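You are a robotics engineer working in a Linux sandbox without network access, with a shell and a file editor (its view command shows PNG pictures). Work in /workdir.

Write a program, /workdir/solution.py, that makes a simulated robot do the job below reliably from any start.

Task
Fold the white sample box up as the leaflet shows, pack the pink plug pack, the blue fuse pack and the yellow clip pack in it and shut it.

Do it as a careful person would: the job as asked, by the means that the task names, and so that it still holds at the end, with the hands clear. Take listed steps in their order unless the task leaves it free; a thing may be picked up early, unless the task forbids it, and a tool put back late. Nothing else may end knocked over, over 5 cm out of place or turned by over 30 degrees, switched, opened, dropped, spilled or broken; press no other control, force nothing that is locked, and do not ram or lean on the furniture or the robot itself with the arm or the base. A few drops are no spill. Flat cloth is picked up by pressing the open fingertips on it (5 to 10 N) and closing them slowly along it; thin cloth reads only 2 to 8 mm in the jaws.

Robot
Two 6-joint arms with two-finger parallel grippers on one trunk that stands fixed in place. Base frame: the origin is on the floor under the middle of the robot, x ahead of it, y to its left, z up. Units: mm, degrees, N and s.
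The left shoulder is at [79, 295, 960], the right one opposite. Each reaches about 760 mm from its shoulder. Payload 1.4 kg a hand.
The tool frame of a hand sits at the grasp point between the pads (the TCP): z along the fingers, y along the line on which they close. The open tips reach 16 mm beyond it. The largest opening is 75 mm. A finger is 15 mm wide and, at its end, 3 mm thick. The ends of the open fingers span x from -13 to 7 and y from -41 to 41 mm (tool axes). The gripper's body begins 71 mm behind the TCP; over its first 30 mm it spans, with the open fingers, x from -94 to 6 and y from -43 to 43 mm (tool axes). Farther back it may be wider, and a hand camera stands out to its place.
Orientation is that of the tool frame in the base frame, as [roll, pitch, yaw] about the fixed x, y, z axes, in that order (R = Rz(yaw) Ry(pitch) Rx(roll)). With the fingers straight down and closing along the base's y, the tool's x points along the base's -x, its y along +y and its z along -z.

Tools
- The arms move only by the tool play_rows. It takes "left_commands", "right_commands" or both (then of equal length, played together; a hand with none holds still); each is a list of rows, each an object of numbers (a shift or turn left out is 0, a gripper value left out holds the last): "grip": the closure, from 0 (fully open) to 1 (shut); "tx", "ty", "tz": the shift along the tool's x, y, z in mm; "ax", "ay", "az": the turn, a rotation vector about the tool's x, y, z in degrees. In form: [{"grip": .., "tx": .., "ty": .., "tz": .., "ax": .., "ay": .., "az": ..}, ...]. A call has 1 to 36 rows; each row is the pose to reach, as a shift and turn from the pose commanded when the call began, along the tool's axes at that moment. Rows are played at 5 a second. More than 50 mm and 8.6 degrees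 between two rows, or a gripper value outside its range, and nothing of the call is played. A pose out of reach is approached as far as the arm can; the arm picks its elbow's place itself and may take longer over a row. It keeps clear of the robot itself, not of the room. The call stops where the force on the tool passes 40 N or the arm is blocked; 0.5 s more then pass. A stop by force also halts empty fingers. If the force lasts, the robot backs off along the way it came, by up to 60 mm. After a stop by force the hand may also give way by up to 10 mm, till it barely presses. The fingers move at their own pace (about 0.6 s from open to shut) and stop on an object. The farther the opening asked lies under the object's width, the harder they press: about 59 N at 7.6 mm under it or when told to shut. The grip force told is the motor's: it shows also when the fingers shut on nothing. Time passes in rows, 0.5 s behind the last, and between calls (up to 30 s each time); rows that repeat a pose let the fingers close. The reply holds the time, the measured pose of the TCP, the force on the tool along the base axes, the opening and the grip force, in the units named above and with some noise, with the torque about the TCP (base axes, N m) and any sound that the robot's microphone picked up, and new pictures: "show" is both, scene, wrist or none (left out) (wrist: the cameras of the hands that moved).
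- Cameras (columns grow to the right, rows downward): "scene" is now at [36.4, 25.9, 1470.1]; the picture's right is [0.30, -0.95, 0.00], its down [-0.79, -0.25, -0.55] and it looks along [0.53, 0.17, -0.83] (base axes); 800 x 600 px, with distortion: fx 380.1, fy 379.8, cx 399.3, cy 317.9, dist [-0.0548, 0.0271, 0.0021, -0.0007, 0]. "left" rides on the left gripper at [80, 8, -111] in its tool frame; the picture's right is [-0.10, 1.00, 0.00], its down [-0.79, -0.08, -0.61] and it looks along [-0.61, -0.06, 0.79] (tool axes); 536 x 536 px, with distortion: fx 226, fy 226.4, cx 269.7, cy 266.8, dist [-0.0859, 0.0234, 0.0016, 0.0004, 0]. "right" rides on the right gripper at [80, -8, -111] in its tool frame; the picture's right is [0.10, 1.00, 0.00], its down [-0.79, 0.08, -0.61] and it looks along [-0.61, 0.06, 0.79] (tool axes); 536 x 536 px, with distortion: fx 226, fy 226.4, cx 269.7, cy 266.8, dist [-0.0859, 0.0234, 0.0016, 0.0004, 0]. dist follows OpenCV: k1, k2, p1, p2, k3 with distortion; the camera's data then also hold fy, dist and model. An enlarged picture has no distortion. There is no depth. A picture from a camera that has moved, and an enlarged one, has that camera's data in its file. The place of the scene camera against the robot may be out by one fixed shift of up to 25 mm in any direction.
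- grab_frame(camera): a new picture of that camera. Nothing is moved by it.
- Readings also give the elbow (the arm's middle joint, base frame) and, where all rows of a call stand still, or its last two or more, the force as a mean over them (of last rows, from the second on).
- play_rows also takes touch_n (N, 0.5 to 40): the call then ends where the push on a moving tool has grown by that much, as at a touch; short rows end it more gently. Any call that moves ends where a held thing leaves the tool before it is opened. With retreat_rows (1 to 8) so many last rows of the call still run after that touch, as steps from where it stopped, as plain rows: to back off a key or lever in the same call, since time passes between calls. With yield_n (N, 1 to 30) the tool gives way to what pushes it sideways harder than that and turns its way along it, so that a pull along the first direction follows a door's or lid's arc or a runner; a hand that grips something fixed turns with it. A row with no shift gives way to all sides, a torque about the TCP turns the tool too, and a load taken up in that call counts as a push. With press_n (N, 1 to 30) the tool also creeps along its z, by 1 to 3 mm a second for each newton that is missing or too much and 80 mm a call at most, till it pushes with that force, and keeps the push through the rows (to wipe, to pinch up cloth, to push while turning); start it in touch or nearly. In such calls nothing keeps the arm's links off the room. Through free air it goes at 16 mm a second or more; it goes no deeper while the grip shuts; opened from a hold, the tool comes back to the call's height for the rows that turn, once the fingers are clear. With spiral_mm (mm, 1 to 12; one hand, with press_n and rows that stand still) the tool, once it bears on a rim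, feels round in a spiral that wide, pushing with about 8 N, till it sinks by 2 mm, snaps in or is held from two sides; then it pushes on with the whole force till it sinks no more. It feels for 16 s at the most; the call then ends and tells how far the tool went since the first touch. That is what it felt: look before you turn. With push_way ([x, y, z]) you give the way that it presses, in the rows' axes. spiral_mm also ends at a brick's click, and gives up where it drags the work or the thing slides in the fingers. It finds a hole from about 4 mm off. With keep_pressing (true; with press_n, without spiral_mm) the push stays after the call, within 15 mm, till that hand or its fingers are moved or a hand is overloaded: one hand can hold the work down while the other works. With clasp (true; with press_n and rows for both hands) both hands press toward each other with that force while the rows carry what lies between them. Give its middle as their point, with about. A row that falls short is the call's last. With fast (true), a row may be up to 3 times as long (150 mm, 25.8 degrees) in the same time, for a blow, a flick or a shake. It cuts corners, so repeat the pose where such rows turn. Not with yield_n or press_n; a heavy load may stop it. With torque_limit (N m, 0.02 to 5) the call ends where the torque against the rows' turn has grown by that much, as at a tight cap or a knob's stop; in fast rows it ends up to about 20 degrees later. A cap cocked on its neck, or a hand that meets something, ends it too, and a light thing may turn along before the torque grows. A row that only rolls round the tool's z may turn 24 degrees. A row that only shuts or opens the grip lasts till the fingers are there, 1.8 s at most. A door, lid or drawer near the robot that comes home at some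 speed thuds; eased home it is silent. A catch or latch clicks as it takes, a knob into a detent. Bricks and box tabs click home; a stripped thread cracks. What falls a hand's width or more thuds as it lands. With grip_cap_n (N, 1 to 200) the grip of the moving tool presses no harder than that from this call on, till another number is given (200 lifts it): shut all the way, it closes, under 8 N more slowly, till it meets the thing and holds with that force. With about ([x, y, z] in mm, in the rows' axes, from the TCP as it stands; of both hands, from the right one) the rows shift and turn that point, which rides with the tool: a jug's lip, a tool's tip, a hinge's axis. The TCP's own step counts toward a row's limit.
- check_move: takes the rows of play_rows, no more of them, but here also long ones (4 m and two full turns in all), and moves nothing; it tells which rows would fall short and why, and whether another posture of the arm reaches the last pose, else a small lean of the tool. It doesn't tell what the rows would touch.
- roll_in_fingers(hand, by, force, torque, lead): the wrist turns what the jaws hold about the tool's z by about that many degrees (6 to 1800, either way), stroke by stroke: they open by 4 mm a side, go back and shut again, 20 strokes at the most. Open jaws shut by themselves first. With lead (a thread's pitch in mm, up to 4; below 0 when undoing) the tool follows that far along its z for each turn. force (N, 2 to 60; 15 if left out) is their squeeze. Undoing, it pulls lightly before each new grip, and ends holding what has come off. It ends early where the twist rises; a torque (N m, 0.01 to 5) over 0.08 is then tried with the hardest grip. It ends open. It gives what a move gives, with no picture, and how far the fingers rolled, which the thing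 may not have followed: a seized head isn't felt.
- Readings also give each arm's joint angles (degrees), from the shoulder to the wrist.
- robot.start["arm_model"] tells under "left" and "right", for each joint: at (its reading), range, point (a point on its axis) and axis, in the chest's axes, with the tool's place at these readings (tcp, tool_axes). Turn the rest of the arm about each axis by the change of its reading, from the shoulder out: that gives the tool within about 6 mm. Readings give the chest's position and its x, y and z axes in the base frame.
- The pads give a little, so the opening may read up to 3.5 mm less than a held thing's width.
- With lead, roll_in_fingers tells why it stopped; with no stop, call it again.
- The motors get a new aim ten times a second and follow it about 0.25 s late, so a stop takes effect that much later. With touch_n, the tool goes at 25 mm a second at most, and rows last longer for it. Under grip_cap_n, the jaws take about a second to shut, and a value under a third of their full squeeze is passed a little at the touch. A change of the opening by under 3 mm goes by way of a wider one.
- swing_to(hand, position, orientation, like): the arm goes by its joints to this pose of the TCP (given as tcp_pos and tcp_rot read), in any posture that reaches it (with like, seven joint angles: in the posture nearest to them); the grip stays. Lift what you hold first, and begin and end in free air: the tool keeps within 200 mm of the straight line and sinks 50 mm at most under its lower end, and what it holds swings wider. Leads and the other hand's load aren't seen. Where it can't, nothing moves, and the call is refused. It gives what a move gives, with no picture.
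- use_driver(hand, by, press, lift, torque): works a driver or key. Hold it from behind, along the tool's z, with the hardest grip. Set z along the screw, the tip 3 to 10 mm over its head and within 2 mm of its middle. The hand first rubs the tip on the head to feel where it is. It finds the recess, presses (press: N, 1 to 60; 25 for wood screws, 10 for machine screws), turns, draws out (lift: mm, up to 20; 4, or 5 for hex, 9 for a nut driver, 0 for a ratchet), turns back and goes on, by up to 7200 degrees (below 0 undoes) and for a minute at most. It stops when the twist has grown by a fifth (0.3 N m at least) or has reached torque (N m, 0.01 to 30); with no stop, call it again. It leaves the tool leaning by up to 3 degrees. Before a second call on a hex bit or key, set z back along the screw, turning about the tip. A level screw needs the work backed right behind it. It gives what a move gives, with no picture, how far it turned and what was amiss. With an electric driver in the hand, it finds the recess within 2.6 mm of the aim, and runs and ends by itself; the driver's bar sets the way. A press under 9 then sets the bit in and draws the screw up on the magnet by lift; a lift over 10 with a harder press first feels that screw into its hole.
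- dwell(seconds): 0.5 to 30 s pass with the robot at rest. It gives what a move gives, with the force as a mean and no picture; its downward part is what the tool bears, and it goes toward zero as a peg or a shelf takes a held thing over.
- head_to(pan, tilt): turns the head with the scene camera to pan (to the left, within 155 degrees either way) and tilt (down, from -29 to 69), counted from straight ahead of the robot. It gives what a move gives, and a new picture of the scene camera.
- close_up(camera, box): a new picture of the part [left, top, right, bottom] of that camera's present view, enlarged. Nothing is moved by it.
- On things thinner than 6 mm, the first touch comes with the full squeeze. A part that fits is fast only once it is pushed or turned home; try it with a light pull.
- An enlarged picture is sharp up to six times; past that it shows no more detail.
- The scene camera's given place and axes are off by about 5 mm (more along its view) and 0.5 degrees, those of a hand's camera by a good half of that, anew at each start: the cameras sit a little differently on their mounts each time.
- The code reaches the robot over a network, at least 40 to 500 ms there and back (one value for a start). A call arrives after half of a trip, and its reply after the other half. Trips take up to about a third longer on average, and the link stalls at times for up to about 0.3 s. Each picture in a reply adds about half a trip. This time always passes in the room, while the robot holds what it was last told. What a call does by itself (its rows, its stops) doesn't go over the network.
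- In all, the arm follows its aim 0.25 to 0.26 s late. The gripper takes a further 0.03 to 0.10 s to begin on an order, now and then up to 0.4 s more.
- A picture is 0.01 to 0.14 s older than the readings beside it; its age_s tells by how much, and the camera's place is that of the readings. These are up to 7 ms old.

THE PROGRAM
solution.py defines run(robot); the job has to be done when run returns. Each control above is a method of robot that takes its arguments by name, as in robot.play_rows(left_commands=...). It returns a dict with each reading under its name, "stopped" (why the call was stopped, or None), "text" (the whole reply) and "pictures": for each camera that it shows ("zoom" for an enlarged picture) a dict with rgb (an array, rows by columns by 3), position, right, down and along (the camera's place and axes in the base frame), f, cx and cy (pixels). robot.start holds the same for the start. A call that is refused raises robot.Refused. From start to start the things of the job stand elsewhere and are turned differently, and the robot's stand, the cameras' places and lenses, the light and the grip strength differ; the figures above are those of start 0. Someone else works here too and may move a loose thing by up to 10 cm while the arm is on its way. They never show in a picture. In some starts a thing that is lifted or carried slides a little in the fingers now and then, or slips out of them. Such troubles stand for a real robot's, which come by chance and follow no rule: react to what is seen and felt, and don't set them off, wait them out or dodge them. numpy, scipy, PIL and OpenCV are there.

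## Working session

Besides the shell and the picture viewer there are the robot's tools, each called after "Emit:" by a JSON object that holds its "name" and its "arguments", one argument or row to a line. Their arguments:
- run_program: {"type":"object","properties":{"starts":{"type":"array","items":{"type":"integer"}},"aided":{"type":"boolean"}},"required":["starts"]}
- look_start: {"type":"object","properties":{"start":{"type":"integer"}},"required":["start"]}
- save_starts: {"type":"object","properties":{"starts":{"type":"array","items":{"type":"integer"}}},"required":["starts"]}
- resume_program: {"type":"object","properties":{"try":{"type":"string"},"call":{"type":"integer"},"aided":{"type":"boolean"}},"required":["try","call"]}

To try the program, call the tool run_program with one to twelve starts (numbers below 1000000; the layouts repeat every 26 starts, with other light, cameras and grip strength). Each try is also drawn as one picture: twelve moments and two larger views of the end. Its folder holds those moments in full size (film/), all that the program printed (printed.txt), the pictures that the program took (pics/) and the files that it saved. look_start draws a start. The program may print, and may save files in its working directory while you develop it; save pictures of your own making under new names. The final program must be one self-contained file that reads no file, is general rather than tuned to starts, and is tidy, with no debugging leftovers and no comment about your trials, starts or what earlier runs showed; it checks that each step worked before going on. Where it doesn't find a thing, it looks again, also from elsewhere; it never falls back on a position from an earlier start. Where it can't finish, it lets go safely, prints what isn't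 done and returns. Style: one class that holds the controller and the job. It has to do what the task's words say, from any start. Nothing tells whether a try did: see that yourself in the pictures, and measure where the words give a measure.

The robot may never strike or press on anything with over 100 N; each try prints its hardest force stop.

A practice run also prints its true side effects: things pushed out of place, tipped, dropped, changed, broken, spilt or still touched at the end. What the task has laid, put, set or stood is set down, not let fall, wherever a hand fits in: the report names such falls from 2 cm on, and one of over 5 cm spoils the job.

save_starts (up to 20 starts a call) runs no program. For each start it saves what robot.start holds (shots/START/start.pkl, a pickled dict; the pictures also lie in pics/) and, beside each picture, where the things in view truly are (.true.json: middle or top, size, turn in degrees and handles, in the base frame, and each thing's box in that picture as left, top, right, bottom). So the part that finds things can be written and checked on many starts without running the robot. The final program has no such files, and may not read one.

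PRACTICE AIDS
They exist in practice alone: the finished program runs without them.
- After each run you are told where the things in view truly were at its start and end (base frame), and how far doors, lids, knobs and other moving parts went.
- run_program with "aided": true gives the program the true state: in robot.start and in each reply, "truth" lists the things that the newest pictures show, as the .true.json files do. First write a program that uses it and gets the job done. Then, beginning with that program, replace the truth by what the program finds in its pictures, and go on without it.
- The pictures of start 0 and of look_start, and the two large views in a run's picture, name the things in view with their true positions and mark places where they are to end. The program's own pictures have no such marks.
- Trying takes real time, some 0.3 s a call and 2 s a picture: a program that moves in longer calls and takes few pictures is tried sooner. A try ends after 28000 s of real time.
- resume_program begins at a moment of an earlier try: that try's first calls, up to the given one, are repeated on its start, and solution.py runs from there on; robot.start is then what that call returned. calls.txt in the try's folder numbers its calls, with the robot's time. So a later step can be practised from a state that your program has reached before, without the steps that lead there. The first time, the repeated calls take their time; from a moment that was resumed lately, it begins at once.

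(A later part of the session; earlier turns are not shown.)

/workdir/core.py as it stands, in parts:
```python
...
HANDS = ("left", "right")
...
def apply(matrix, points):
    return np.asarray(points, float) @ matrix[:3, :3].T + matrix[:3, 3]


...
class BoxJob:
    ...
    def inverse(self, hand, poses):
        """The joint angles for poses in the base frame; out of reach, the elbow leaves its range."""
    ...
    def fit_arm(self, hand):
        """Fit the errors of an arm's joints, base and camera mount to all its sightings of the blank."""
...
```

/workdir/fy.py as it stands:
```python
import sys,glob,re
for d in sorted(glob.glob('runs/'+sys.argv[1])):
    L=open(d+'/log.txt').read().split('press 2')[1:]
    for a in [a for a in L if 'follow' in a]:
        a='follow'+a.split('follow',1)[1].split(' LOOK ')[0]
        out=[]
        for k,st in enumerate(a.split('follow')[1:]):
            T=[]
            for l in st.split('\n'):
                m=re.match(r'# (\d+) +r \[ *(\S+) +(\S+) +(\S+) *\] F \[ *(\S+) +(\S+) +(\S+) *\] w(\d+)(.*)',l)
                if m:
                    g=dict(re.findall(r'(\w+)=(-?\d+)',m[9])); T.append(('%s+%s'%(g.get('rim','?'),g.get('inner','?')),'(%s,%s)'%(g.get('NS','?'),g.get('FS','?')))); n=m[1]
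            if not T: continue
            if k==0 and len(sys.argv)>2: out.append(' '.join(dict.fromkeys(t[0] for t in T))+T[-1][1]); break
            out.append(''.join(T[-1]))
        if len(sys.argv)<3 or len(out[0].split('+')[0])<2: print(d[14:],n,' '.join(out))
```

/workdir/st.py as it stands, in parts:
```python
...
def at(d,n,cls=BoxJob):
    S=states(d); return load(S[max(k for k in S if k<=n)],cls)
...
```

```bash
cd /workdir; grep -n 'def ' src/20_see.py; sed -n '/def fingertip_rays/,$p' src/20_see.py | head -5; sed -n '150,278p' src/20_see.py
```

```text
4:    def camera_pose(picture):
9:    def project(picture, camera, points):
21:    def whiteness(picture, blur):
25:    def sample(image, pixels):
28:    def top_view(self, picture, camera, image, xs, ys, height):
34:    def camera_place(self, camera, picture):
41:    def enlarge(self, points, camera="scene"):
52:    def hand_view(self, hand):
60:    def blank_mask(xs, ys, yaw=0.0):
70:    def rim_points(outline, spacing):
80:    def blank_edges(self):
89:    def search_blank(self, picture):
107:    def fit_blank(self, picture, camera, slack):
112:        def outline(guess, every=1):
120:        def contrast(guess):
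144:    def behind_own_hand(picture, pixels):
149:    def find_blank(self):
168:    def find_leaflet(self):
177:    def survey_table(self):
196:    def sight_fingertips(self, hand):
218:    def fit_arm(self, hand):
225:        def misfit(scaled):
239:    def sighting_poses(self, hand):
259:    def calibrate(self, hand):
275:    def calibrated(self, hand):
        """Find the flat blank with the scene camera and lay the table frame on it."""
        for pan, tilt in ((8, 58), (35, 58), (-25, 58), (8, 42)):
            self.reading = self.robot.head_to(pan=pan, tilt=tilt)
            self.lens["scene"] = self.reading["pictures"]["scene"]
            score, guess = self.search_blank(self.lens["scene"])
            if score < 15:
                continue
            self.scene_base = inv(guess)
            picture, camera = self.enlarge([(x, y, 0) for x in (-125, 125) for y in (-165, 260)])
            camera, share = self.fit_blank(picture, camera, 1.2)
            if share > 0.6:
                self.scene_base = camera @ inv(self.camera_pose(picture))
                seen = inv(self.scene_base)
                self.table = pose(seen[:3, 3], turn("z", np.degrees(np.arctan2(seen[1, 0], seen[0, 0]))))
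                self.arm_base = {h: inv(self.table) for h in HANDS}
                return
        raise Stuck("the flat box was not found")

    def find_leaflet(self):
        """Find the foot of the leaflet that leans behind the blank: a straight edge with white beyond it."""
        picture, ways = self.lens["scene"], turn("z", np.arange(-48, 49, 1.5))
        lines = np.array([pose(rotation=way) @ pose([(self.box_points() @ way)[:, 0].max() + gap, 0, 0])
                          for way in ways for gap in range(0, 120, 3)])
        points = moved_by(lines[:, None], [[(x, y, 0) for y in range(-150, 101, 10)] for x in (-4, 4)])
        levels = self.sample(self.whiteness(picture, 1.0), self.project(picture, self.camera_place("scene", picture), points))
        self.leaflet = lines[np.clip(levels[:, 1] - levels[:, 0], -20, 60).mean(1).argmax()]

    def survey_table(self):
        """Note where the table surely is free: around the blank and the packs, from its near edge to the leaflet.

        The edge lies above the line where, toward the robot, the table's hue gives way to that of the floor.
        """
        picture, (x, y, z) = self.lens["scene"], self.table[:3, 3]
        xs, camera = np.arange(x, max(x - 330, TRUNK_FRONT + 50), -2.0), self.table @ self.camera_place("scene", picture)
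        view = self.top_view(picture, camera, self.balanced(picture), xs, np.arange(y - 420, y + 200, 4.0), z - TABLE_SIDE)
        hues = np.median(unit(view), 0)
        unlike = norm(hues - hues[0], axis=1)
        edge = xs[np.cumsum(unlike - unlike.max() / 2).argmin()]
        lying = apply(self.table, np.vstack([self.box_points()] + [place[:3, 3] for place, _ in self.packs.values()]))
        right, left = lying[:, 1].min(), lying[:, 1].max()
        foot = apply(self.table @ self.leaflet, [(-18, end - y, 0) for end in (right, left - 30)])
        ground = np.vstack([lying, foot, (edge, right, z), (edge, left, z)])
        self.ground = apply(inv(self.table), np.maximum(ground, (edge, -np.inf, -np.inf)))

    # ---------------------------------------------------------------- learning where the hands truly are

    def sight_fingertips(self, hand):
        """Note the rays from a hand's camera to its open fingertips, seen against the white card."""
        half = self.reading[hand + "_gripper_width"] / 2 + 1.4
        tips = np.array([[6.5, -half, 15.5], [6.5, half, 15.5]])
        middle = self.project(self.lens[hand], self.mount[hand], tips).mean(0)
        reply = self.robot.close_up(camera=hand, box=[int(v) for v in (*(middle - 85), *(middle + 85))])
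        picture = reply["pictures"]["zoom"]
        image, rays = self.whiteness(picture, 0.7), []
        for u, v in self.project(picture, self.mount[hand], tips):
            cols, rows = np.arange(u - 40, u + 40, 0.25), np.arange(v - 40, v + 50, 0.25)
            patch = self.sample(image, np.stack(np.meshgrid(cols, rows), -1))
            dark, light = np.percentile(patch, (3, 70))
            _, labels, stats, _ = cv2.connectedComponentsWithStats((patch < (dark + light) / 2).astype(np.uint8))
            finger = 1 + stats[1:, cv2.CC_STAT_AREA].argmax()
            top = stats[finger, cv2.CC_STAT_TOP]
            across = cols[labels[min(top + 32, len(rows) - 1)] == finger]
            if top == 0 or light - dark < 40 or not 32 <= len(across) <= 100:
                return False
            rays.append([(across.mean() - picture["cx"]) / picture["f"], (rows[top] - picture["cy"]) / picture["f"]])
        self.tip_rays[hand] = tips, np.array(rays)
        return True

    def fit_arm(self, hand):
        """Fit the errors of an arm's joints, base and camera mount to all its sightings of the blank."""
        reads, cameras = map(np.array, zip(*self.sightings[hand]))
        joints = self.inverse(hand, reads)
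        usual = np.array([0.7, 0.7, 1, 4, 4, 4, 20, 20, 20, 0.6, 0.6, 1.2, 2.5, 2.5, 2.5, 0.3, 0.3, 0.3])
        shoulder = pose(self.shoulder[hand])

        def misfit(scaled):
            errors = scaled * usual
            self.joint_error[hand], self.mount_error[hand] = errors[:6], errors[12:]
            self.arm_base[hand] = inv(self.table) @ shoulder @ from_step(errors[6:12]) @ inv(shoulder)
            tool_in_camera = inv(self.mount[hand] @ from_step(errors[12:]))
            tools = self.arm_base[hand] @ self.forward(hand, joints + errors[:6])
            parts = [(to_step(inv(tools) @ cameras @ tool_in_camera) / [1, 1, 1, 0.3, 0.3, 0.3]).ravel(), scaled]
            if hand in self.tip_rays:
                tips = apply(tool_in_camera, self.tip_rays[hand][0])
                parts.append((tips[:, :2] / tips[:, 2:] - self.tip_rays[hand][1]).ravel() / 0.001)
            return np.concatenate(parts)

        return misfit(least_squares(misfit, np.zeros(18), loss="soft_l1", f_scale=3.0).x)

    def sighting_poses(self, hand):
        """Poses over the flat blank, the first one high and all unlike each other, from which much of it is seen."""
        out = -apply(inv(self.table @ self.box), self.shoulder[hand])
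        *place, spin, lean, side = np.random.default_rng(0).uniform(
            (-90, -120, 40, -100, 0, -25), (70, 150, 65, 100, 42, 25), (700, 6)).T
        rotations = turn("z", np.degrees(np.arctan2(out[1], out[0]))) @ turn("y", -lean) @ turn("x", side) @ turn("z", spin)
        tools = placed(np.transpose(place), rotations @ DOWN, (0, 0, TIP))
        raised = pose([0, 0, 60]) @ tools
        room = np.min([self.reach_room(hand, tools), self.reach_room(hand, raised),
                       self.world_gap(self.bulk(hand, tools, FULL_OPENING)) - 15], 0)
        lens, (points, _) = {**self.lens[hand], "on hand": True}, self.blank_edges()
        pixels = np.array([self.project(lens, tool @ self.mount[hand], points) for tool in tools])
        seen = (((pixels > 20) & (pixels < len(lens["rgb"]) - 20)).all(-1) & ~self.behind_own_hand(lens, pixels)).mean(1)
        good = np.flatnonzero(room > 12)
        good = good[np.argsort(-seen[good])][:max(8, (seen[good] > 0.45).sum())]
        joints, chosen = self.joints_for(hand, self.box @ tools[good]), [0]
        for _ in range(6):
            chosen.append(norm(joints[:, None] - joints[chosen], axis=-1).min(1).argmax())
        return [raised[good[0]], *tools[good[chosen[1:]]]]

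    def calibrate(self, hand):
        """Sight the flat blank from several poses of a hand, to learn how far its readings are off."""
        self.sightings[hand], self.sighted_at[hand] = [], self.box
        for tool in self.sighting_poses(hand):
            self.travel(hand, pose([0, 0, 40 * (not self.sightings[hand] and tool[2, 3] < 100)]) @ tool, FULL_OPENING, np.inf)
            picture, camera = self.hand_view(hand)
            camera, share = self.fit_blank(picture, inv(self.box) @ camera, 8 / (1 + len(self.sightings[hand])))
            if share < 0.6:
                continue
            self.sightings[hand].append((self.camera_pose(picture) @ inv(self.mount[hand]), self.box @ camera))
            rays = apply(camera @ inv(self.mount[hand]), [(12, y, TIP) for y in (-46, 46)]) - camera[:3, 3]
            behind = camera[:3, 3] - rays * camera[2, 3] / rays[:, 2:]
            if hand not in self.tip_rays and np.min([outside(p[3], behind) for p in PANELS.values()], 0).max() < 1:
                self.sight_fingertips(hand)
            self.fit_arm(hand)

    def calibrated(self, hand):
        return len(self.sightings[hand]) >= 5 and apart(self.sighted_at[hand], self.box) < 2.5
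```

```bash
cd /workdir; sed -n 1,60p runs/076_start58/log.txt | cut -c1-170; cat lk.py; cat src/80_job.py; ls runs/076_start58/pics | head -50 | tr '\n' ' '
```

```text
1 swing_to 1.7 [([1.0, 0.5, 1.3], 75.0), ([-0.6, -0.7, -0.5], 75.0)] [] 
2 swing_to 3.0 [([0.6, 0.0, -0.2], 75.0), ([1.4, 0.1, 0.7], 75.0)] [] 
3 head_to 4.3 [([1.8, 0.4, 0.0], 75.0), ([0.6, 0.0, 0.4], 75.0)] [] 
4 close_up None [] [] 
# began 91 table [468.2 120.8 736.1 -21.3]
5 close_up None [] [] 
# 5   pack pink  (array([  84.6, -280.8,  -73.9]), array([62, 36, 19]))
# 5   pack blue  (array([ 165.6, -195. ,   83.3]), array([50, 30, 18]))
# 5   pack yell  (array([  -8.6, -208.9,  -67.8]), array([55, 40, 19]))
6 play_rows 15.7 [([-1.1, 0.7, -0.6], 75.0), ([0.3, -0.5, 0.1], 75.0)] [] 
7 grab_frame None [] ['taken'] 
8 close_up None [] [] 
9 play_rows 20.7 [([0.5, -0.1, 0.1], 75.0), ([1.1, 0.0, 1.1], 75.0)] [] 
10 grab_frame None [] ['taken'] 
11 play_rows 28.2 [([-1.6, -0.4, 0.4], 75.0), ([0.9, 0.8, 0.2], 75.0)] [] 
12 grab_frame None [] ['taken'] 
13 play_rows 31.4 [([-1.0, 1.1, 0.1], 75.0), ([0.7, -0.6, 0.4], 75.0)] [] 
14 grab_frame None [] ['taken'] 
15 play_rows 36.0 [([-1.1, 0.6, 0.6], 75.0), ([0.8, 0.3, 0.2], 75.0)] [] 
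16 grab_frame None [] ['taken'] 
# 16   cal left 5 True [-0.1 -0.2  0.6  2.5 -0.9  2.6] res [0.6 1.3 0.9 0.7 0.7 0.6] sag [-0.  -0.1  0.1 -0.   0.  -0.1]
17 play_rows 40.0 [([-4.3, 2.3, 0.2], 75.0), ([1.0, 0.0, 1.0], 75.0)] [] 
18 grab_frame None [] ['taken'] 
# 18   cal left 6 True [-0.1  0.2  0.6  2.4 -0.8  2.5] res [0.6 1.3 1.  0.8 0.9 0.4] sag [-0.  -0.1  0.2 -0.1 -0.  -0. ]
19 play_rows 43.9 [([0.7, 0.8, -0.1], 75.0), ([1.0, -0.1, 0.8], 75.0)] [] 
20 grab_frame None [] ['taken'] 
# 20   cal left 7 True [-0.1  0.4  0.7  2.3 -0.8  2.6] res [0.5 1.2 1.  0.8 0.8 0.5] sag [-0.  -0.   0.1 -0.   0.  -0.1]
21 play_rows 50.7 [([-0.8, -1.6, -0.7], 75.0), ([0.5, 0.0, -0.1], 75.0)] [] 
22 close_up None [] [] 
# 22 LOOK t51/74/11 0.93  [-0.5  0.   0. ]  
23 play_rows 58.6 [([-0.8, 0.0, -1.1], 75.0), ([0.9, -0.5, -0.7], 75.0)] [] 
24 grab_frame None [] ['taken'] 
25 play_rows 64.9 [([0.3, 0.2, -0.2], 75.0), ([-1.7, -1.7, 0.2], 75.0)] [] 
26 grab_frame None [] ['taken'] 
27 close_up None [] [] 
28 play_rows 69.0 [([-0.1, 0.1, -0.4], 75.0), ([0.3, -0.3, 1.3], 75.0)] [] 
29 grab_frame None [] ['taken'] 
30 play_rows 73.5 [([-0.6, 0.2, 0.4], 75.0), ([1.9, 1.3, -0.6], 75.0)] [] 
31 grab_frame None [] ['taken'] 
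32 play_rows 79.7 [([0.2, 0.0, -1.2], 75.0), ([-0.8, -1.5, 0.2], 75.0)] [] 
33 grab_frame None [] ['taken'] 
# 33   cal right 5 True [-0.2 -0.4  1.1  5.  -1.3 -3.3] res [3.6 3.5 0.8 0.6 0.8 0.6] sag [ 0.   0.  -0.   0.1  0.   0.1]
34 play_rows 88.3 [([1.0, 1.1, -1.2], 75.0), ([0.9, 2.7, -0.5], 75.0)] [] 
35 play_rows 89.3 [([0.0, 0.2, 0.1], 75.0), ([1.5, -0.2, -0.5], 75.0)] [] 
36 grab_frame None [] ['taken'] 
# 36   cal right 6 True [-0.1 -0.1  1.4  4.5 -1.7 -1.7] res [3.5 2.7 0.7 0.5 1.  0.6] sag [ 0.   0.  -0.   0.  -0.1  0. ]
37 play_rows 93.2 [([0.4, -0.5, 0.0], 75.0), ([-1.2, -1.0, -0.3], 75.0)] [] 
38 grab_frame None [] ['taken'] 
# 38   cal right 7 True [-0.1 -0.2  2.1  4.  -1.6 -1.4] res [3.7 2.6 0.7 0.5 1.  0.9] sag [-0.  -0.   0.1 -0.1 -0.1 -0. ]
39 play_rows 98.8 [([0.4, 0.5, -1.0], 75.0), ([0.3, 0.2, 0.2], 75.0)] [] 
40 close_up None [] [] 
# 40 LOOK t99/126/16 0.93  [-0.5  0.   0. ]  
#   pinch near side 30 ('left', array([-71.5,   0. ]), (-1, 0)) inset 27
41 play_rows 107.2 [([1.5, 0.0, 0.5], 75.0), ([0.9, -1.6, 0.3], 75.0)] [] 
42 grab_frame None [] ['taken'] 
# 42   glance 0.80 [-0.9 -0.3  0.4]
43 play_rows 109.9 [([-2.4, 1.6, 20.3], 74.7), ([1.4, -0.4, 0.2], 75.0)] [] 
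44 play_rows 117.7 [([2.4, 0.4, -0.6], 74.8), ([1.0, 0.1, 0.4], 75.0)] [] 
45 play_rows 119.6 [([2.8, -0.9, 0.4], 74.8), ([0.4, -0.3, 0.1], 75.0)] [] 
46 play_rows 126.3 [([-0.3, -1.1, -1.1], 74.8), ([0.7, 0.3, 0.0], 75.0)] [] 
from st import *
def looks(d):
    g=open(d+'/looks.pkl','rb'); o=[]
    try:
        while True: o.append(pickle.load(g))
    except (EOFError,pickle.UnpicklingError): return o
def picsof(d):
    C=[int(l.split()[0]) for l in open(d+'/log.txt') if re.match(r'\d+ (grab_frame|close_up|head_to)',l)]
    K={int(l.split()[0]):l.split()[1] for l in open(d+'/log.txt') if re.match(r'\d+ ',l)}
    F=sorted(glob.glob(d+'/pics/*.png'),key=lambda f:int(f.split('/')[-1].split('_')[0]))
    return dict(zip(C,F[-len(C):])),K
    # ---------------------------------------------------------------- the job

    def get_ready(self):
        for hand in HANDS:
            self.swing(hand, PARKED[hand])
        self.find_blank()
        self.find_leaflet()
        self.find_packs(list(PACKS))
        self.survey_table()
        for hand in HANDS:
            self.repeat(lambda: self.calibrate(hand), [], lambda: self.calibrated(hand), 3,
                        "the %s hand's camera did not see the box" % hand)

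    def fold_sides(self):
        self.bend("near side", 142, 12, 74)
        self.bend("far side", 142, 12, 74, "far front ear", "front")

    def fold_ears(self):
        for ear in EAR_SWEEPS:
            self.fold_ear(ear, "far front ear", "front")
        for side in ("far side", "near side"):
            self.right_side(side)

    def fold_lid_edges(self):
        self.bend("near wing", 166, 8, 91, "flap", "far wing", "lid")
        self.bend("far wing", 166, 8, 91, "flap", "lid")
        self.bend("flap", 104, 2, 50, "lid")

    def run(self):
        steps = [("finding the box and the packs", self.get_ready), ("folding the sides up", self.fold_sides),
                 ("folding the ears in", self.fold_ears), ("locking the front wall", self.fold_front),
                 ("folding the lid's wings and flap", self.fold_lid_edges), ("packing", self.pack_box),
                 ("shutting the box", self.shut_box)]
        while steps:
            try:
                steps[0][1]()
            except (Stuck, self.robot.Refused) as why:
                self.clear_hands()
                print("Stopped: %s. Not done: %s." % (why, ", ".join(name for name, _ in steps)))
                return
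            steps.pop(0)
        print("The box is folded, packed and shut.")
000_left.json 000_left.png 000_right.json 000_right.png 000_scene.json 000_scene.png 003_scene.json 003_scene.png 004_zoom.json 004_zoom.png 005_zoom.json 005_zoom.png 008_left.json 008_left.png 009_zoom.json 009_zoom.png 012_left.json 012_left.png 015_left.json 015_left.png 017_left.json 017_left.png 020_left.json 020_left.png 022_left.json 022_left.png 025_left.json 025_left.png 028_zoom.json 028_zoom.png 031_right.json 031_right.png 034_right.json 034_right.png 035_zoom.json 035_zoom.png 037_right.json 037_right.png 040_right.json 040_right.png 043_right.json 043_right.png 047_right.json 047_right.png 049_right.json 049_right.png 053_zoom.json 053_zoom.png 056_left.json 056_left.png 
```

```bash
cd /workdir; sed -n '1,148p' src/20_see.py
```

```text
    # ---------------------------------------------------------------- the cameras

    @staticmethod
    def camera_pose(picture):
        axes = np.array([picture["right"], picture["down"], picture["along"]], float).T
        return pose(picture["position"], Rotation.from_matrix(axes).as_matrix())

    @staticmethod
    def project(picture, camera, points):
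        local = (np.asarray(points, float) - camera[:3, 3]) @ camera[:3, :3]
        depth = np.maximum(local[..., 2], 0.35 * norm(local, axis=-1))
        x, y = local[..., 0] / depth, local[..., 1] / depth
        if picture.get("dist") is not None:
            k1, k2, p1, p2, k3 = picture["dist"]
            r2 = x * x + y * y
            k = 1 + r2 * (k1 + r2 * (k2 + r2 * k3))
            x, y = x * k + 2 * p1 * x * y + p2 * (r2 + 2 * x * x), y * k + p1 * (r2 + 2 * y * y) + 2 * p2 * x * y
        return np.stack([picture["f"] * x + picture["cx"], picture.get("fy", picture["f"]) * y + picture["cy"]], -1)

    @staticmethod
    def whiteness(picture, blur):
        return cv2.GaussianBlur(np.asarray(picture["rgb"]).min(2).astype(np.float32), (0, 0), blur)

    @staticmethod
    def sample(image, pixels):
        return map_coordinates(image, [pixels[..., 1], pixels[..., 0]], order=1, mode="nearest")

    def top_view(self, picture, camera, image, xs, ys, height):
        """The image as seen from straight above on a level plane: rows along y, columns along x."""
        x, y = np.meshgrid(xs, ys)
        pixels = self.project(picture, camera, np.stack([x, y, np.full(x.shape, height)], -1)).astype(np.float32)
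        return cv2.remap(image, pixels[..., 0], pixels[..., 1], cv2.INTER_LINEAR)

    def camera_place(self, camera, picture):
        """Where the camera that took a picture truly is in the table frame."""
        if camera == "scene":
            return self.scene_base @ self.camera_pose(picture)
        read = self.camera_pose(picture) @ inv(self.mount[camera])
        return self.true_pose(camera, read) @ self.mount[camera] @ from_step(self.mount_error[camera])

    def enlarge(self, points, camera="scene"):
        """An enlarged picture that holds these points of the table frame, and its camera in that frame."""
        whole = self.lens[camera]
        place = self.camera_place(camera, whole) if camera == "scene" else self.where(camera) @ self.mount[camera]
        pixels, size = self.project(whole, place, points), np.array(whole["rgb"].shape[1::-1])
        half = size * np.clip((np.ptp(pixels, axis=0) / size).max() * 0.55, 1 / 12, 0.5)
        middle = np.clip((pixels.min(0) + pixels.max(0)) / 2, half, size - half)
        reply = self.robot.close_up(camera=camera, box=[int(v) for v in (*(middle - half), *(middle + half))])
        picture = {**reply["pictures"]["zoom"], "on hand": camera != "scene"}
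        return picture, self.camera_place(camera, picture)

    def hand_view(self, hand):
        """A picture of a hand's camera, and that camera in the table frame."""
        picture = {**self.robot.grab_frame(camera=hand)["pictures"][hand], "on hand": True}
        return picture, self.camera_place(hand, picture)

    # ---------------------------------------------------------------- finding the flat blank

    @staticmethod
    def blank_mask(xs, ys, yaw=0.0):
        """Which cells of a grid the flat blank covers."""
        mask = np.zeros((len(ys), len(xs)), np.uint8)
        for _, _, _, outline in PANELS.values():
            corners = (np.array(outline) @ turn("z", yaw)[:2, :2].T - [xs[0], ys[0]]) / (xs[1] - xs[0])
            cv2.fillPoly(mask, [np.round(corners * 16).astype(np.int32)], 1, shift=4)
        return mask

    @staticmethod
    @cache
    def rim_points(outline, spacing):
        """Points along an outline, and their outward normals."""
        corners = np.pad(outline, ((0, 0), (0, 1)))
        points, normals = [], []
        for a, b in zip(corners, np.roll(corners, -1, 0)):
            count = int(norm(b - a) / spacing)
            points += [a + (b - a) * (k + 0.5) / count for k in range(count)]
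            normals += [np.cross(unit(b - a), [0, 0, 1])] * count
        return np.array(points), np.array(normals)

    def blank_edges(self):
        """The cut edges of the flat blank."""
        grid = np.arange(-300, 300, 0.5)
        mask = self.blank_mask(grid, grid)
        points, normals = map(np.vstack, zip(*[self.rim_points(tuple(p[3]), 4.0) for p in PANELS.values()]))
        beyond = np.round((points + 1.5 * normals + 300) * 2).astype(int)
        cut = mask[beyond[:, 1], beyond[:, 0]] == 0
        return map(np.vstack, zip((points[cut], normals[cut]), *[self.rim_points(tuple(slot), 4.0) for slot in SLOTS]))

    def search_blank(self, picture):
        """The blank's rough pose in the base frame, and how well its shape matches there."""
        camera, image = self.camera_pose(picture), self.whiteness(picture, 1.0)
        xs, ys, grid = np.arange(0, 1000, 6.0), np.arange(-700, 800, 6.0), np.arange(-282, 283, 6.0)
        heights = np.arange(600, 901, 30.0)
        views = [self.top_view(picture, camera, image, xs, ys, z) for z in heights]
        best = (0.0, None)
        for yaw in range(-60, 61, 4):
            inside = self.blank_mask(grid, grid, yaw)
            around = cv2.dilate(inside, np.ones((7, 7), np.uint8)) - inside
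            rim = inside - cv2.erode(inside, np.ones((7, 7), np.uint8))
            kernel = (inside / inside.sum() + rim / rim.sum() - 2 * around / around.sum()).astype(np.float32) / 2
            for z, view in zip(heights, views):
                _, score, _, (col, row) = cv2.minMaxLoc(cv2.filter2D(view, -1, kernel, borderType=cv2.BORDER_REPLICATE))
                if score > best[0]:
                    best = (score, pose([xs[col], ys[row], z - CARD], turn("z", yaw)))
        return best

    def fit_blank(self, picture, camera, slack):
        """The camera's pose against the flat blank, from a guess; also the share of its edges that were found."""
        points, normals = self.blank_edges()
        size = np.array(picture["rgb"].shape[1::-1])

        def outline(guess, every=1):
            at, out = points[::every].copy(), normals[::every]
            at[:, 2] = np.where(((guess[:3, 3] - at) * out).sum(1) > 0, 0.0, CARD)
            pixels = self.project(picture, guess, at)
            along = unit(self.project(picture, guess, at + np.cross([0, 0, 0.5], out)) - pixels)
            seen = ((pixels > 6) & (pixels < size - 6)).all(1) & ~self.behind_own_hand(picture, pixels)
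            return at[seen], pixels[seen], along[seen, ::-1] * [-1, 1]

        def contrast(guess):
            _, pixels, out = outline(guess, 3)
            return np.clip(self.sample(soft, pixels - 5 * out) - self.sample(soft, pixels + 5 * out), -20, 80).sum()

        soft, sharp = self.whiteness(picture, 3.0), self.whiteness(picture, 0.7)
        tries = np.linspace(-slack, slack, 13)
        camera = max((camera @ from_step([0, 0, 0, x, y, z]) for x in tries for y in tries for z in (-3, 0, 3)),
                     key=contrast)
        for reach in (14, 10, 6, 3, 3):
            at, pixels, out = outline(camera)
            offsets = np.arange(-reach, reach + 0.01, 0.25)
            line = pixels[:, None] + out[:, None] * offsets[:, None]
            fall = self.sample(sharp, line - out[:, None]) - self.sample(sharp, line + out[:, None])
            pick = (fall * np.exp(-(offsets / max(1.7 * reach, 12)) ** 2)).argmax(1)
            found = (fall.max(1) > 15) & (pick > 0) & (pick < len(offsets) - 1)
            if found.sum() < 40:
                return camera, 0.0
            edge = line[found, pick[found]]
            fit = least_squares(lambda s: ((self.project(picture, camera @ from_step(s), at[found]) - edge)
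                                           * out[found]).sum(1), np.zeros(6), loss="cauchy", f_scale=reach / 6)
            camera = camera @ from_step(fit.x)
        return camera, (abs(fit.fun) < 1.5).sum() / len(at)

    @staticmethod
    def behind_own_hand(picture, pixels):
        """Which pixels of a hand's camera its own gripper may cover."""
        x, y = abs(pixels[..., 0] - picture["cx"]) / picture["f"], (pixels[..., 1] - picture["cy"]) / picture["f"]
        return (y > -0.19) & (x < 0.52 + y) & picture.get("on hand", False)
```

```bash
cd /workdir; cat st.py; cat > /tmp/e.py <<'E'
from lk import *
d='runs/076_start58'
j=at(d,41)
r=j.fit_arm('right'); n=len(j.sightings['right'])
print((r[:6*n].reshape(-1,6)*[1,1,1,.3,.3,.3]).round(1)); print(r[6*n:].round(1))
for rd,c in j.sightings['right']: print(j.inverse('right',rd).round(), c[:3,3].round(), c[:3,2].round(2))
E
PYTHONPATH=$PYTHONPATH:. python3 /tmp/e.py; grep -h ' cal .* 7 ' runs/0[67]*/log.txt | sed 's/.*res \[//; s/\].*//' | awk '{m=0; for(i=1;i<=3;i++) if($i>m) m=$i; printf "%.1f\n", m}' | sort -n | uniq -c | tr '\n' ';'
```

```text
import glob
open('/workdir/core.py','w').write(''.join(open(p).read() for p in sorted(glob.glob('/workdir/src/[0-8]*.py'))))
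from core import *
import pickle,re,json,time,sys
np.set_printoptions(precision=1,suppress=True,linewidth=200)
def short(n): return ''.join(w[0] for w in n.split()).upper() if ' ' in n else n
def states(d):
    g=open(d+'/states.pkl','rb'); o={}
    try:
        while True:
            k,s=pickle.load(g); o[k]=s
    except (EOFError,pickle.UnpicklingError): return o
def load(s,cls=BoxJob):
    j=cls.__new__(cls); j.__dict__.update(pickle.loads(s) if isinstance(s,bytes) else s); j.reading=j.saved_reading; return j
def at(d,n,cls=BoxJob):
    S=states(d); return load(S[max(k for k in S if k<=n)],cls)
def pic(d,n):
    C=[int(l.split()[0]) for l in open(d+'/log.txt') if re.match(r'\d+ (grab_frame|close_up|head_to)',l)]; F=sorted(glob.glob(d+'/pics/*.png'),key=lambda f:int(f.split('/')[-1].split('_')[0]))
    f=F[-len(C):][C.index(n)]; p=json.load(open(f[:-3]+'json')); p['rgb']=cv2.imread(f)[...,::-1]; return p,f.split('_')[-1][:-4]
def draw(j,view,f=None,span=1.5):
    im=np.ascontiguousarray(view[0]['rgb'][...,::-1]); P=j.box_edges(view,span)[0]
    for u in j.project(view[0],view[1],apply(j.box,P.mean(1))): cv2.circle(im,(int(u[0]*16),int(u[1]*16)),20,(0,0,255),-1,cv2.LINE_AA,4)
    if f: cv2.imwrite(f,im)
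    return im
[[-1.4  1.6  1.2 -0.   0.4 -0. ]
 [ 8.6  4.6 -0.4  0.1 -0.   0. ]
 [ 1.9  1.9  0.4  0.2  0.7  0.1]
 [ 1.1  3.9 -0.3  0.2 -0.2 -0.4]
 [ 9.2  4.7 -0.7  0.1 -0.2 -0.1]
 [ 2.   9.8  0.2 -0.2  0.  -0.1]
 [ 1.7  2.3  1.2 -0.1 -0.  -0.7]]
[-0.2 -0.3  2.1  1.  -0.4 -0.4  0.1  0.3 -1.3 -1.3 -3.9 -0.3 -1.2  1.3  2.2  0.3 -2.9  3.2 -0.2 -2.1 -2.9 22.6]
[57. 57. 54. 32. 30. 59.] [-162.  -14.  126.] [ 0.9  0.4 -0.2]
[ 43.  43.  89.  13. -23. -98.] [  90. -102.  141.] [-0.7  0.5 -0.5]
[ 63.  41. 100.  -1.  31. -18.] [-117. -187.  101.] [ 0.3  0.9 -0.3]
[ 32.  34. 102.  10. -31.  26.] [ -81. -236.  141.] [ 0.3  0.8 -0.4]
[ 61.  57.  56.  51.  16. -62.] [ -38. -100.  195.] [-0.3  0.4 -0.9]
[ 49.  37. 101.  -0.   9. 106.] [-155.  -36.  162.] [ 0.8  0.1 -0.6]
[ 37.  61.  54.  55. -22.  68.] [-91. -93. 189.] [ 0.4  0.2 -0.9]
      4 0.6;     14 0.7;     16 0.8;     20 0.9;     26 1.0;     19 1.1;      8 1.2;      6 1.3;      3 1.4;      5 1.5;      1 1.6;      1 1.9;      1 2.0;      1 3.7;
```

View /workdir/runs/076_start58/pics/035_zoom.png

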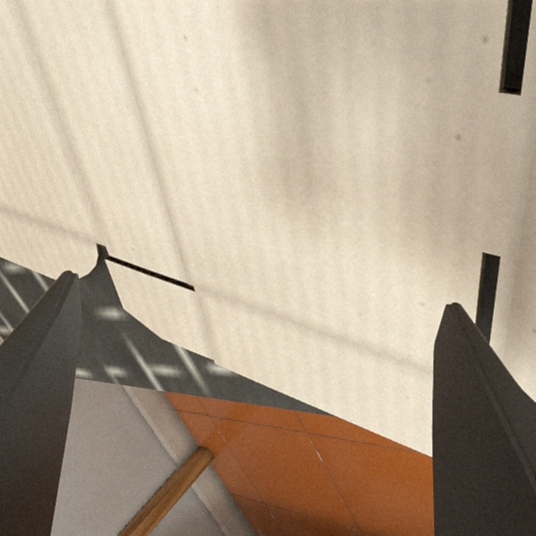

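```bash
cd /workdir; cat > /tmp/e.py <<'E'
from lk import *
for d in sorted(glob.glob('runs/07[56]_*')):
    try: j=at(d,60)
    except Exception as e: continue
    o=[]
    for h in HANDS:
        if h not in j.tip_rays: o.append('none'); continue
        tips,rays=j.tip_rays[h]; t=apply(inv(j.mount[h]),tips); nom=(rays-t[:,:2]/t[:,2:])*1000
        r=j.fit_arm(h)
        o.append('nom %s d %s res %s m %s'%(nom.mean(0).round(),(nom[1]-nom[0]).round(),r[-4:].round(),j.mount_error[h][:3]))
    print(d[5:8],d[14:],*o)
E
PYTHONPATH=$PYTHONPATH:. python3 /tmp/e.py | sed 's/\. / /g; s/\.\]/]/g; s/  */ /g; s/\[ /[/g'
```

```text
075 26 nom [-9 4] d [-17 0] res [1 0 -0 0] m [1.2 -0.4 -5.2] nom [12 12] d [-14 -5] res [-0 -1 -0 0] m [-1.6 -1.9 -3.7]
075 27 nom [-10 1] d [11 -1] res [0 -0 -1 1] m [1 -1.1 2.5] nom [1 -2] d [-33 1] res [0 1 1 -1] m [-0 1.9 -9.1]
075 28 nom [16 -3] d [5 -1] res [0 -0 -1 1] m [-1.7 -0.1 0.9] nom [-11 -4] d [17 2] res [0 -0 -0 -0] m [1.3 -0.1 4.4]
075 29 nom [-7 -13] d [5 -1] res [1 -0 -1 0] m [1.5 1.1 0.9] nom [-8 -1] d [-15 -3] res [-0 0 1 -0] m [0.4 0.4 -3.9]
075 30 nom [-14 7] d [2 0] res [1 -0 -1 0] m [1.8 -1.5 -0 ] nom [10 12] d [12 -1] res [1 0 -1 -0] m [-1.9 -2.1 2.9]
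075 31 nom [-3 39] d [4 -1] res [1 -0 -1 0] m [-0 -5 0.7] nom [10 6] d [-6 -3] res [1 -0 -1 0] m [-1.3 -0.2 -2 ]
075 32 nom [-4 -16] d [7 -5] res [1 -0 -1 1] m [0.9 1.5 1.5] none
075 33 nom [25 -12] d [0 -1] res [0 -0 -1 1] m [-3.5 0.7 -0.6] nom [-4 12] d [-18 -2] res [-0 -0 1 -0] m [0.5 -0.7 -4.8]
075 34 nom [-7 7] d [-5 0] res [-0 -0 -0 0] m [0.4 -1 -1.5] nom [1 24] d [-7 -1] res [2 1 -1 -0] m [0.1 -3 -2.7]
075 35 nom [-6 3] d [8 -1] res [-0 -0 -1 0] m [0.6 -1.4 1.9] none
075 37 nom [-8 -18] d [15 -3] res [0 -0 -0 0] m [1.3 1.7 3.9] nom [-4 -15] d [21 4] res [0 0 -0 -0] m [-0 0.9 5.2]
075 38 nom [17 11] d [-35 3] res [-0 -0 -0 0] m [-2.3 0.2 -9.8] nom [-9 2] d [2 -2] res [0 0 1 -1] m [1.1 -0.3 0.4]
076 52 nom [-13 3] d [-6 -1] res [1 -0 -0 -0] m [1.4 -0.8 -1.9] nom [8 -28] d [-5 1] res [0 0 -1 0] m [-0.9 3.7 -1.5]
076 53 nom [25 -17] d [15 -9] res [1 -1 -3 2] m [-2.5 1.5 2.9] none
076 54 nom [-4 6] d [-7 1] res [-0 -0 -1 1] m [0.4 -1.9 -2.2] nom [4 7] d [-15 -2] res [1 0 -0 -0] m [-0.7 -1 -4.6]
076 55 nom [-11 19] d [-5 -1] res [0 -1 -1 1] m [1.4 -2.6 -1.6] nom [13 10] d [5 1] res [0 0 0 -0] m [-1.4 -1.9 1.4]
076 56 nom [10 -9] d [24 -1] res [1 -0 -2 1] m [-1 0.4 5.4] nom [-4 1] d [24 1] res [1 0 -0 -0] m [0.1 -1.2 5.9]
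076 57 nom [-14 -3] d [15 -1] res [0 -0 -1 1] m [2.2 -0.1 3.7] nom [-10 9] d [8 1] res [0 0 0 -0] m [1.4 -1.9 1.9]
076 58 nom [-7 -1] d [-6 0] res [-0 -0 -0 0] m [0.6 0.7 -1.5] nom [37 -37] d [24 -33] res [-0 -2 -3 23] m [-3 3.2 5.5]
076 59 nom [12 -3] d [15 -3] res [-0 -0 -0 0] m [-1.7 0.1 3.9] nom [25 6] d [8 1] res [1 0 0 -0] m [-3.2 -0.4 2.2]
076 60 nom [5 -4] d [4 -1] res [-0 -1 -1 1] m [-0.4 0.2 1 ] nom [12 13] d [-7 -2] res [0 0 -1 -0] m [-2.4 -1.3 -2.1]
076 61 nom [-5 -1] d [-11 1] res [0 -0 -1 1] m [0.9 1 -3.3] nom [4 -0] d [6 1] res [-0 -0 -0 0] m [-0.4 0.2 1.8]
076 62 nom [-2 3] d [25 -1] res [-0 -0 -0 0] m [0.6 -1 6.7] nom [11 6] d [4 -1] res [0 0 -1 0] m [-1.7 -2.5 0.8]
076 64 nom [10 -3] d [-8 2] res [-0 0 0 -0] m [-1.5 1 -2.2] nom [-29 9] d [-12 3] res [1 1 0 -1] m [3.6 -0.6 -3.5]
```

```bash
cd /workdir; for d in runs/07[3-6]_*; do echo -n "${d:5:3}_${d:14}:"; grep -o 'LOOK.*rim=.*([0-9+-]*)' $d/log.txt | head -2 | sed 's/.*(/(/' | tr '\n' ' '; echo -n ' | '; done; echo; python3 fy.py '07[45]_*' x; ./tf 076_start57 215 238; ./tf 076_start56 272 292
```

```text
073_0: | 073_1: | 073_10: | 073_12: | 073_2: | 073_3: | 073_4: | 073_5: | 073_6: | 073_7: | 073_8: | 073_9: | 074_0: | 074_1: | 074_10: | 074_12: | 074_2: | 074_3: | 074_4: | 074_5: | 074_6: | 074_7: | 074_8: | 074_9: | 075_26: | 075_27: | 075_28: | 075_29: | 075_30: | 075_31: | 075_32: | 075_33: | 075_34: | 075_35: | 075_37: | 075_38: | 076_52: | 076_53: | 076_54: | 076_55: | 076_56: | 076_57: | 076_58: | 076_59: | 076_60: | 076_61: | 076_62: | 076_64: | 
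0 325 6+16 7+17 14+27 44+35 70+37 72+40 98+46 98+55(92,92)
10 296 8+10 9+10 18+16 18+17 42+22 70+22 97+22 98+27 98+48 98+53(92,90)
12 317 4+21 5+23 10+30 12+31 12+32 21+42 70+41 72+44 84+55 96+56 97+56(92,92)
2 347 5+14 6+15 13+22 42+31 71+31 73+32 98+34 98+52 98+55(92,90)
4 296 2+15 3+15 4+17 9+20 10+21 28+29 68+28 71+30 95+34 98+46 98+51(92,90)
6 376 4+13 5+13 8+16 9+16 10+16 19+22 67+21 69+21 98+36 99+46 99+50(92,92)
7 317 9+23 10+24 15+32 32+43 69+44 71+45 86+54 97+56 97+55 90+66 90+64(92,90)
26 300 3+18 4+18 5+19 12+30 14+32 39+38 70+40 71+42 79+70 80+73(92,92)
28 347 7+13 9+14 16+22 49+28 72+30 86+31 98+38 98+55(92,90)
30 286 3+32 4+33 4+34 8+40 16+56 54+58 66+61 70+75 70+83(92,88)
31 292 6+16 7+17 10+19 12+20 12+21 13+22 23+28 68+28 82+32 97+34 98+52 97+55(92,90)
32 337 6+23 7+24 12+32 28+45 69+45 71+47 97+54 97+57 97+56(92,91)
33 312 6+14 7+14 8+15 15+23 42+30 70+32 72+34 97+35 99+51 98+55(92,92)
34 311 7+12 8+12 18+22 19+22 53+26 71+30 82+34 98+35 99+52 98+54(92,92)
35 295 9+6 10+6 16+10 41+16 77+15 98+16 98+54 98+55 90+69(92,91)
37 275 4+25 6+29 12+38 31+51 68+51 70+56 79+77 79+75(92,90)
38 326 8+16 9+17 14+23 15+24 33+34 73+32 83+35 99+41 98+54 98+55(92,92)
217 l [-5.2 27.2 34.1][3 2 19] w52 f49 r6 i16 E88 87 S92 90 | == r [-19.5 47.6 -20 25 1.5 8 ]
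220 r [8.2 -95.8 63.4][-1 -2 1] w10 f60 r6 i16 E89 88 S92 90 | 222 r [7.8 -83.6 67 ][-1 -3 -0] w20 f74 r6 i16 E89 89 S92 90 
224 r [4 -72.1 62.5][-3 -4 1] w25 f86 r8 i17 E90 89 S92 90 | 226 r [2.6 -68.1 56 ][-3 -6 3] w25 f91 r11 i19 E90 90 S92 90 
228 r [2.6 -67.9 56.7][-2 -5 2] w25 f91 r11 i19 E90 90 S92 90 | 230 r [2.8 -67.7 57 ][-2 -5 2] w25 f91 r11 i19 E90 90 S92 90 
232 r [2.6 -67 57.2][-1 -6 1] w25 f91 r12 i19 E90 90 S92 90 | 234 r [2.6 -70.6 49 ][-0 -6 8] w25 f91 r10 i15 E90 90 S92 90 
236 r [2.3 -70.8 48.4][-4 -8 13] w25 f91 r10 i15 E90 90 S92 90 | == r [-24.7 6 0 28.2 1 4 ]
272 l [-4.7 26.6 34.3][1 1 18] w53 f46 r4 i23 E89 86 S92 89 | == r [-19.5 47.6 -20 25 1.5 8 ]
275 r [8.8 -94.9 63.5][-2 -2 2] w10 f59 r4 i24 E89 87 S92 89 | 277 r [8.2 -83.1 67.5][-1 -2 0] w20 f73 r4 i24 E89 88 S92 89 
279 r [2.7 -71.7 61.6][-1 -2 0] w25 f85 r6 i27 E89 89 S92 89 | 281 r [0.8 -63.3 58.2][-2 -4 4] w25 f90 r10 i34 E90 90 S92 89 
283 r [1 -63 58.2][-2 -5 3] w25 f91 r11 i34 E90 90 S92 89 | 285 r [1.3 -62.8 58.2][-4 -6 3] w25 f91 r11 i34 E90 90 S92 89 
287 r [1.2 -63.5 59.3][-2 -4 2] w25 f91 r10 i33 E90 90 S92 90 | 289 r [0.7 -58.8 51.8][-4 -4 9] w25 f91 r23 i48 E90 90 S92 90 
291 r [2.2 -53 37.3][-1 0 6] w25 f90 r68 i47 E90 90 S92 90 | == r [-24.7 6 0 28.2 1 4 ]
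```

```bash
cd /workdir; ./tf 076_start64 296 340; ./tf 076_start64 352 400;  ./tf 076_start64 455 500
```

```text
299 LOOK t822/1003/132 0.6 0.62 0.67 c0.28 [-24.5 -11.2 14.7] f48 r10 | press 2
301 l [-1.1 29.1 62.3][-0 0 -0] w75 f48 r14 i9 E85 84 S76 81 | 305 LOOK t848/1021/135 0.63 0.61 [-24.2 -11.1 14.8] 
 == r [-19.5 47.6 -20 25 1.5 8 ] | 312 r [6.4 -97.9 60 ][-2 -1 1] w10 f56 r14 i9 E89 89 S92 92 
314 r [7.2 -84.7 62.5][-2 -1 -0] w20 f72 r15 i9 E89 89 S92 92 | 316 r [5.4 -70.8 62.7][-4 -2 1] w25 f85 r17 i9 E89 89 S92 92 
318 r [2.9 -62.7 59.5][-2 -3 2] w25 f90 r23 i12 E90 90 S92 92 | 320 r [3 -62.1 59 ][-2 -3 1] w25 f90 r25 i13 E90 90 S92 92 
322 r [3.1 -61.9 59.3][-1 -3 1] w25 f90 r25 i13 E90 90 S92 92 | 324 r [3.1 -62 59.3][-2 -3 1] w25 f90 r25 i13 E90 90 S92 92 
326 r [2.1 -56.2 51.7][-2 -2 6] w25 f91 r44 i19 E90 90 S92 92 | 328 r [2.5 -54.7 43.8][-3 -2 8] w25 f90 r69 i21 E90 90 S92 92 
 == r [-24.7 6 0 28.2 1 4 ] | 333 r [-1.4 -47.5 42.5][1 -2 0] w24 f91 r86 i14 E90 90 S89 89 
335 r [-4.1 -49.8 31.4][0 -1 8] w24 f90 r98 i24 E90 90 S90 90 | 336  5 (right hand): the held thing left the tool; the commanded pose is now
337 r [-1.5 -50 31.9][-2 -0 11] w23 f90 r98 i31 E90 90 S90 90 | 338  1 (right hand): the held thing left the tool; the commanded pose is now
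339 l [7.6 21.4 6.9][0 0 0] w0 f90 r97 i26 E90 90 S90 90 | 339 ASTRAY Astray the left hand was stopped
340 swing_to 905.5 [([-0.5, 1.0, -0.1], 0.0), ([-3.4, -2.3, 2.7], 22.8)] ['s | 
352 l [-4.8 28.6 60.8][-1 0 1] w72 f52 r57 i15 E85 84 S80 82 | 356 LOOK t957/1191/169 0.54 0.59 [-23.2 -2.1 15.1] 
 == r [-19.5 47.6 -20 25 1.5 8 ] | 362 r [5.3 -91.6 61 ][-4 -2 -0] w10 f51 r57 i15 E88 87 S92 90 
364 r [3.5 -81.7 62.8][0 -1 0] w20 f53 r57 i15 E88 87 S92 90 | 366 r [3.6 -71 62.6][-4 -1 1] w25 f61 r60 i15 E89 88 S92 90 
368 r [2.3 -57.4 57.2][-2 -2 -0] w25 f69 r70 i16 E89 88 S92 90 | 370 r [1.8 -57.8 57.7][-2 -1 1] w25 f68 r70 i16 E89 88 S92 90 
372 r [1.9 -60.2 59.4][-3 -1 0] w25 f68 r68 i16 E89 88 S92 90 | 374 r [2.3 -61.6 59.9][-3 -2 -1] w25 f67 r67 i16 E89 88 S92 90 
376 r [-0.4 -67 47.5][2 -1 5] w25 f50 r92 i18 E89 87 S92 90 | 378 r [-0.1 -71.3 41.5][-4 -3 9] w25 f43 r100 i18 E89 87 S92 91 
 == r [-24.7 6 0 28.2 1 4 ] | 383 r [0.9 -38.6 57.8][0 -1 2] w24 f88 r69 i15 E99 96 S84 84 
385 r [0.4 -39.2 54.5][-2 -2 13] w24 f91 r70 i14 E103 100 S85 85 | 387 r [1 -42.6 51.1][-3 -1 16] w21 f91 r83 i13 E102 98 S89 88 
389 r [1.3 -41.9 48.1][-5 -1 16] w22 f91 r98 i15 E96 92 S92 90 | 391 r [2.4 -36.7 44.4][-7 0 16] w28 f91 r98 i15 E91 90 S92 90 
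393 r [3.3 -37 44.3][-11 -1 17] w28 f91 r99 i15 E90 90 S91 90 | 395 r [3.6 -37 43.9][-10 0 19] w28 f91 r99 i16 E90 90 S91 90 
397 r [3.7 -36.8 43.6][-10 0 20] w28 f91 r99 i16 E90 90 S91 90 | 399 r [3.8 -36.7 43.3][-12 -0 22] w28 f91 r99 i17 E90 90 S91 90 
399 ASTRAY Astray something was in the right hand's way | 
455 r [4.2 -51.7 15.6][-8 -1 11] w21 f89 r97 i61 E90 90 S90 90 | 457 r [4.3 -51.8 15.5][-8 -1 12] w21 f88 r97 i61 E90 90 S90 90 
 == r [-13 22 0 18 0 0] | 459 r [3.7 -49.2 18 ][-4 -2 2] w19 f88 r89 i72 E90 90 S89 89 
461 r [4.1 -51.4 18.2][0 -0 3] w16 f89 r81 i85 E90 90 S88 88 | 463 r [8.4 -53.9 19.1][-1 0 2] w16 f89 r75 i92 E90 90 S88 88 
465 r [6.2 -53.6 23.2][-3 0 -1] w18 f88 r77 i86 E89 89 S88 88 | 467 r [6.1 -54.4 25 ][0 3 0] w19 f88 r73 i90 E89 89 S88 88 
 == r [-3 7 0 0 0 25] | 469 r [5.7 -54.3 25.5][-2 -1 0] w13 f89 r74 i96 E90 90 S88 88 
471 r [3.1 -54.8 20.8][-2 -0 17] w13 f89 r74 i96 E90 90 S88 88 | 473 r [3.6 -54.9 20 ][-4 -0 18] w13 f89 r74 i96 E90 90 S88 88 
475 r [4.1 -55.3 18.3][-5 -0 18] w13 f89 r74 i97 E90 90 S88 88 | == r [-41 64 0 55 0 0]
477 r [3.8 -55.4 18 ][-4 -1 19] w9 f90 r70 i108 E90 90 S88 88 | 479 r [6.7 -56.3 22.5][-1 1 5] w9 f90 r70 i110 E90 90 S88 88 
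481 r [8.4 -52.7 23.6][-2 -1 1] w32 f87 r70 i81 E89 89 S88 88 | 483 r [6.9 -49.5 67.9][-0 -1 -0] w55 f54 r55 i58 E83 83 S84 84 
 == r [-5 60 0 0 0 0] | 485 r [6.6 -55.7 61.2][-3 -2 -1] w0 f54 r55 i58 E83 83 S84 84 
487 r [6.4 -56.4 55.8][2 1 1] w0 f54 r55 i58 E83 83 S84 84 | 489 r [6.9 -56.7 55.6][3 2 -1] w0 f54 r55 i58 E83 83 S84 84 
491 r [6.8 -56.5 54.8][1 1 1] w0 f54 r55 i58 E83 83 S84 84 | 493 r [6.4 -55 51.7][2 2 5] w0 f54 r56 i61 E85 85 S86 86 
495 r [4.2 -53.5 45.1][-2 -0 13] w0 f56 r58 i65 E88 88 S90 90 | 497 r [3.5 -53.7 44.2][-3 1 16] w0 f56 r58 i65 E88 88 S90 90 
499 r [8.8 -56.1 64.1][-1 -1 -0] w0 f53 r56 i58 E86 85 S84 85 | 
```

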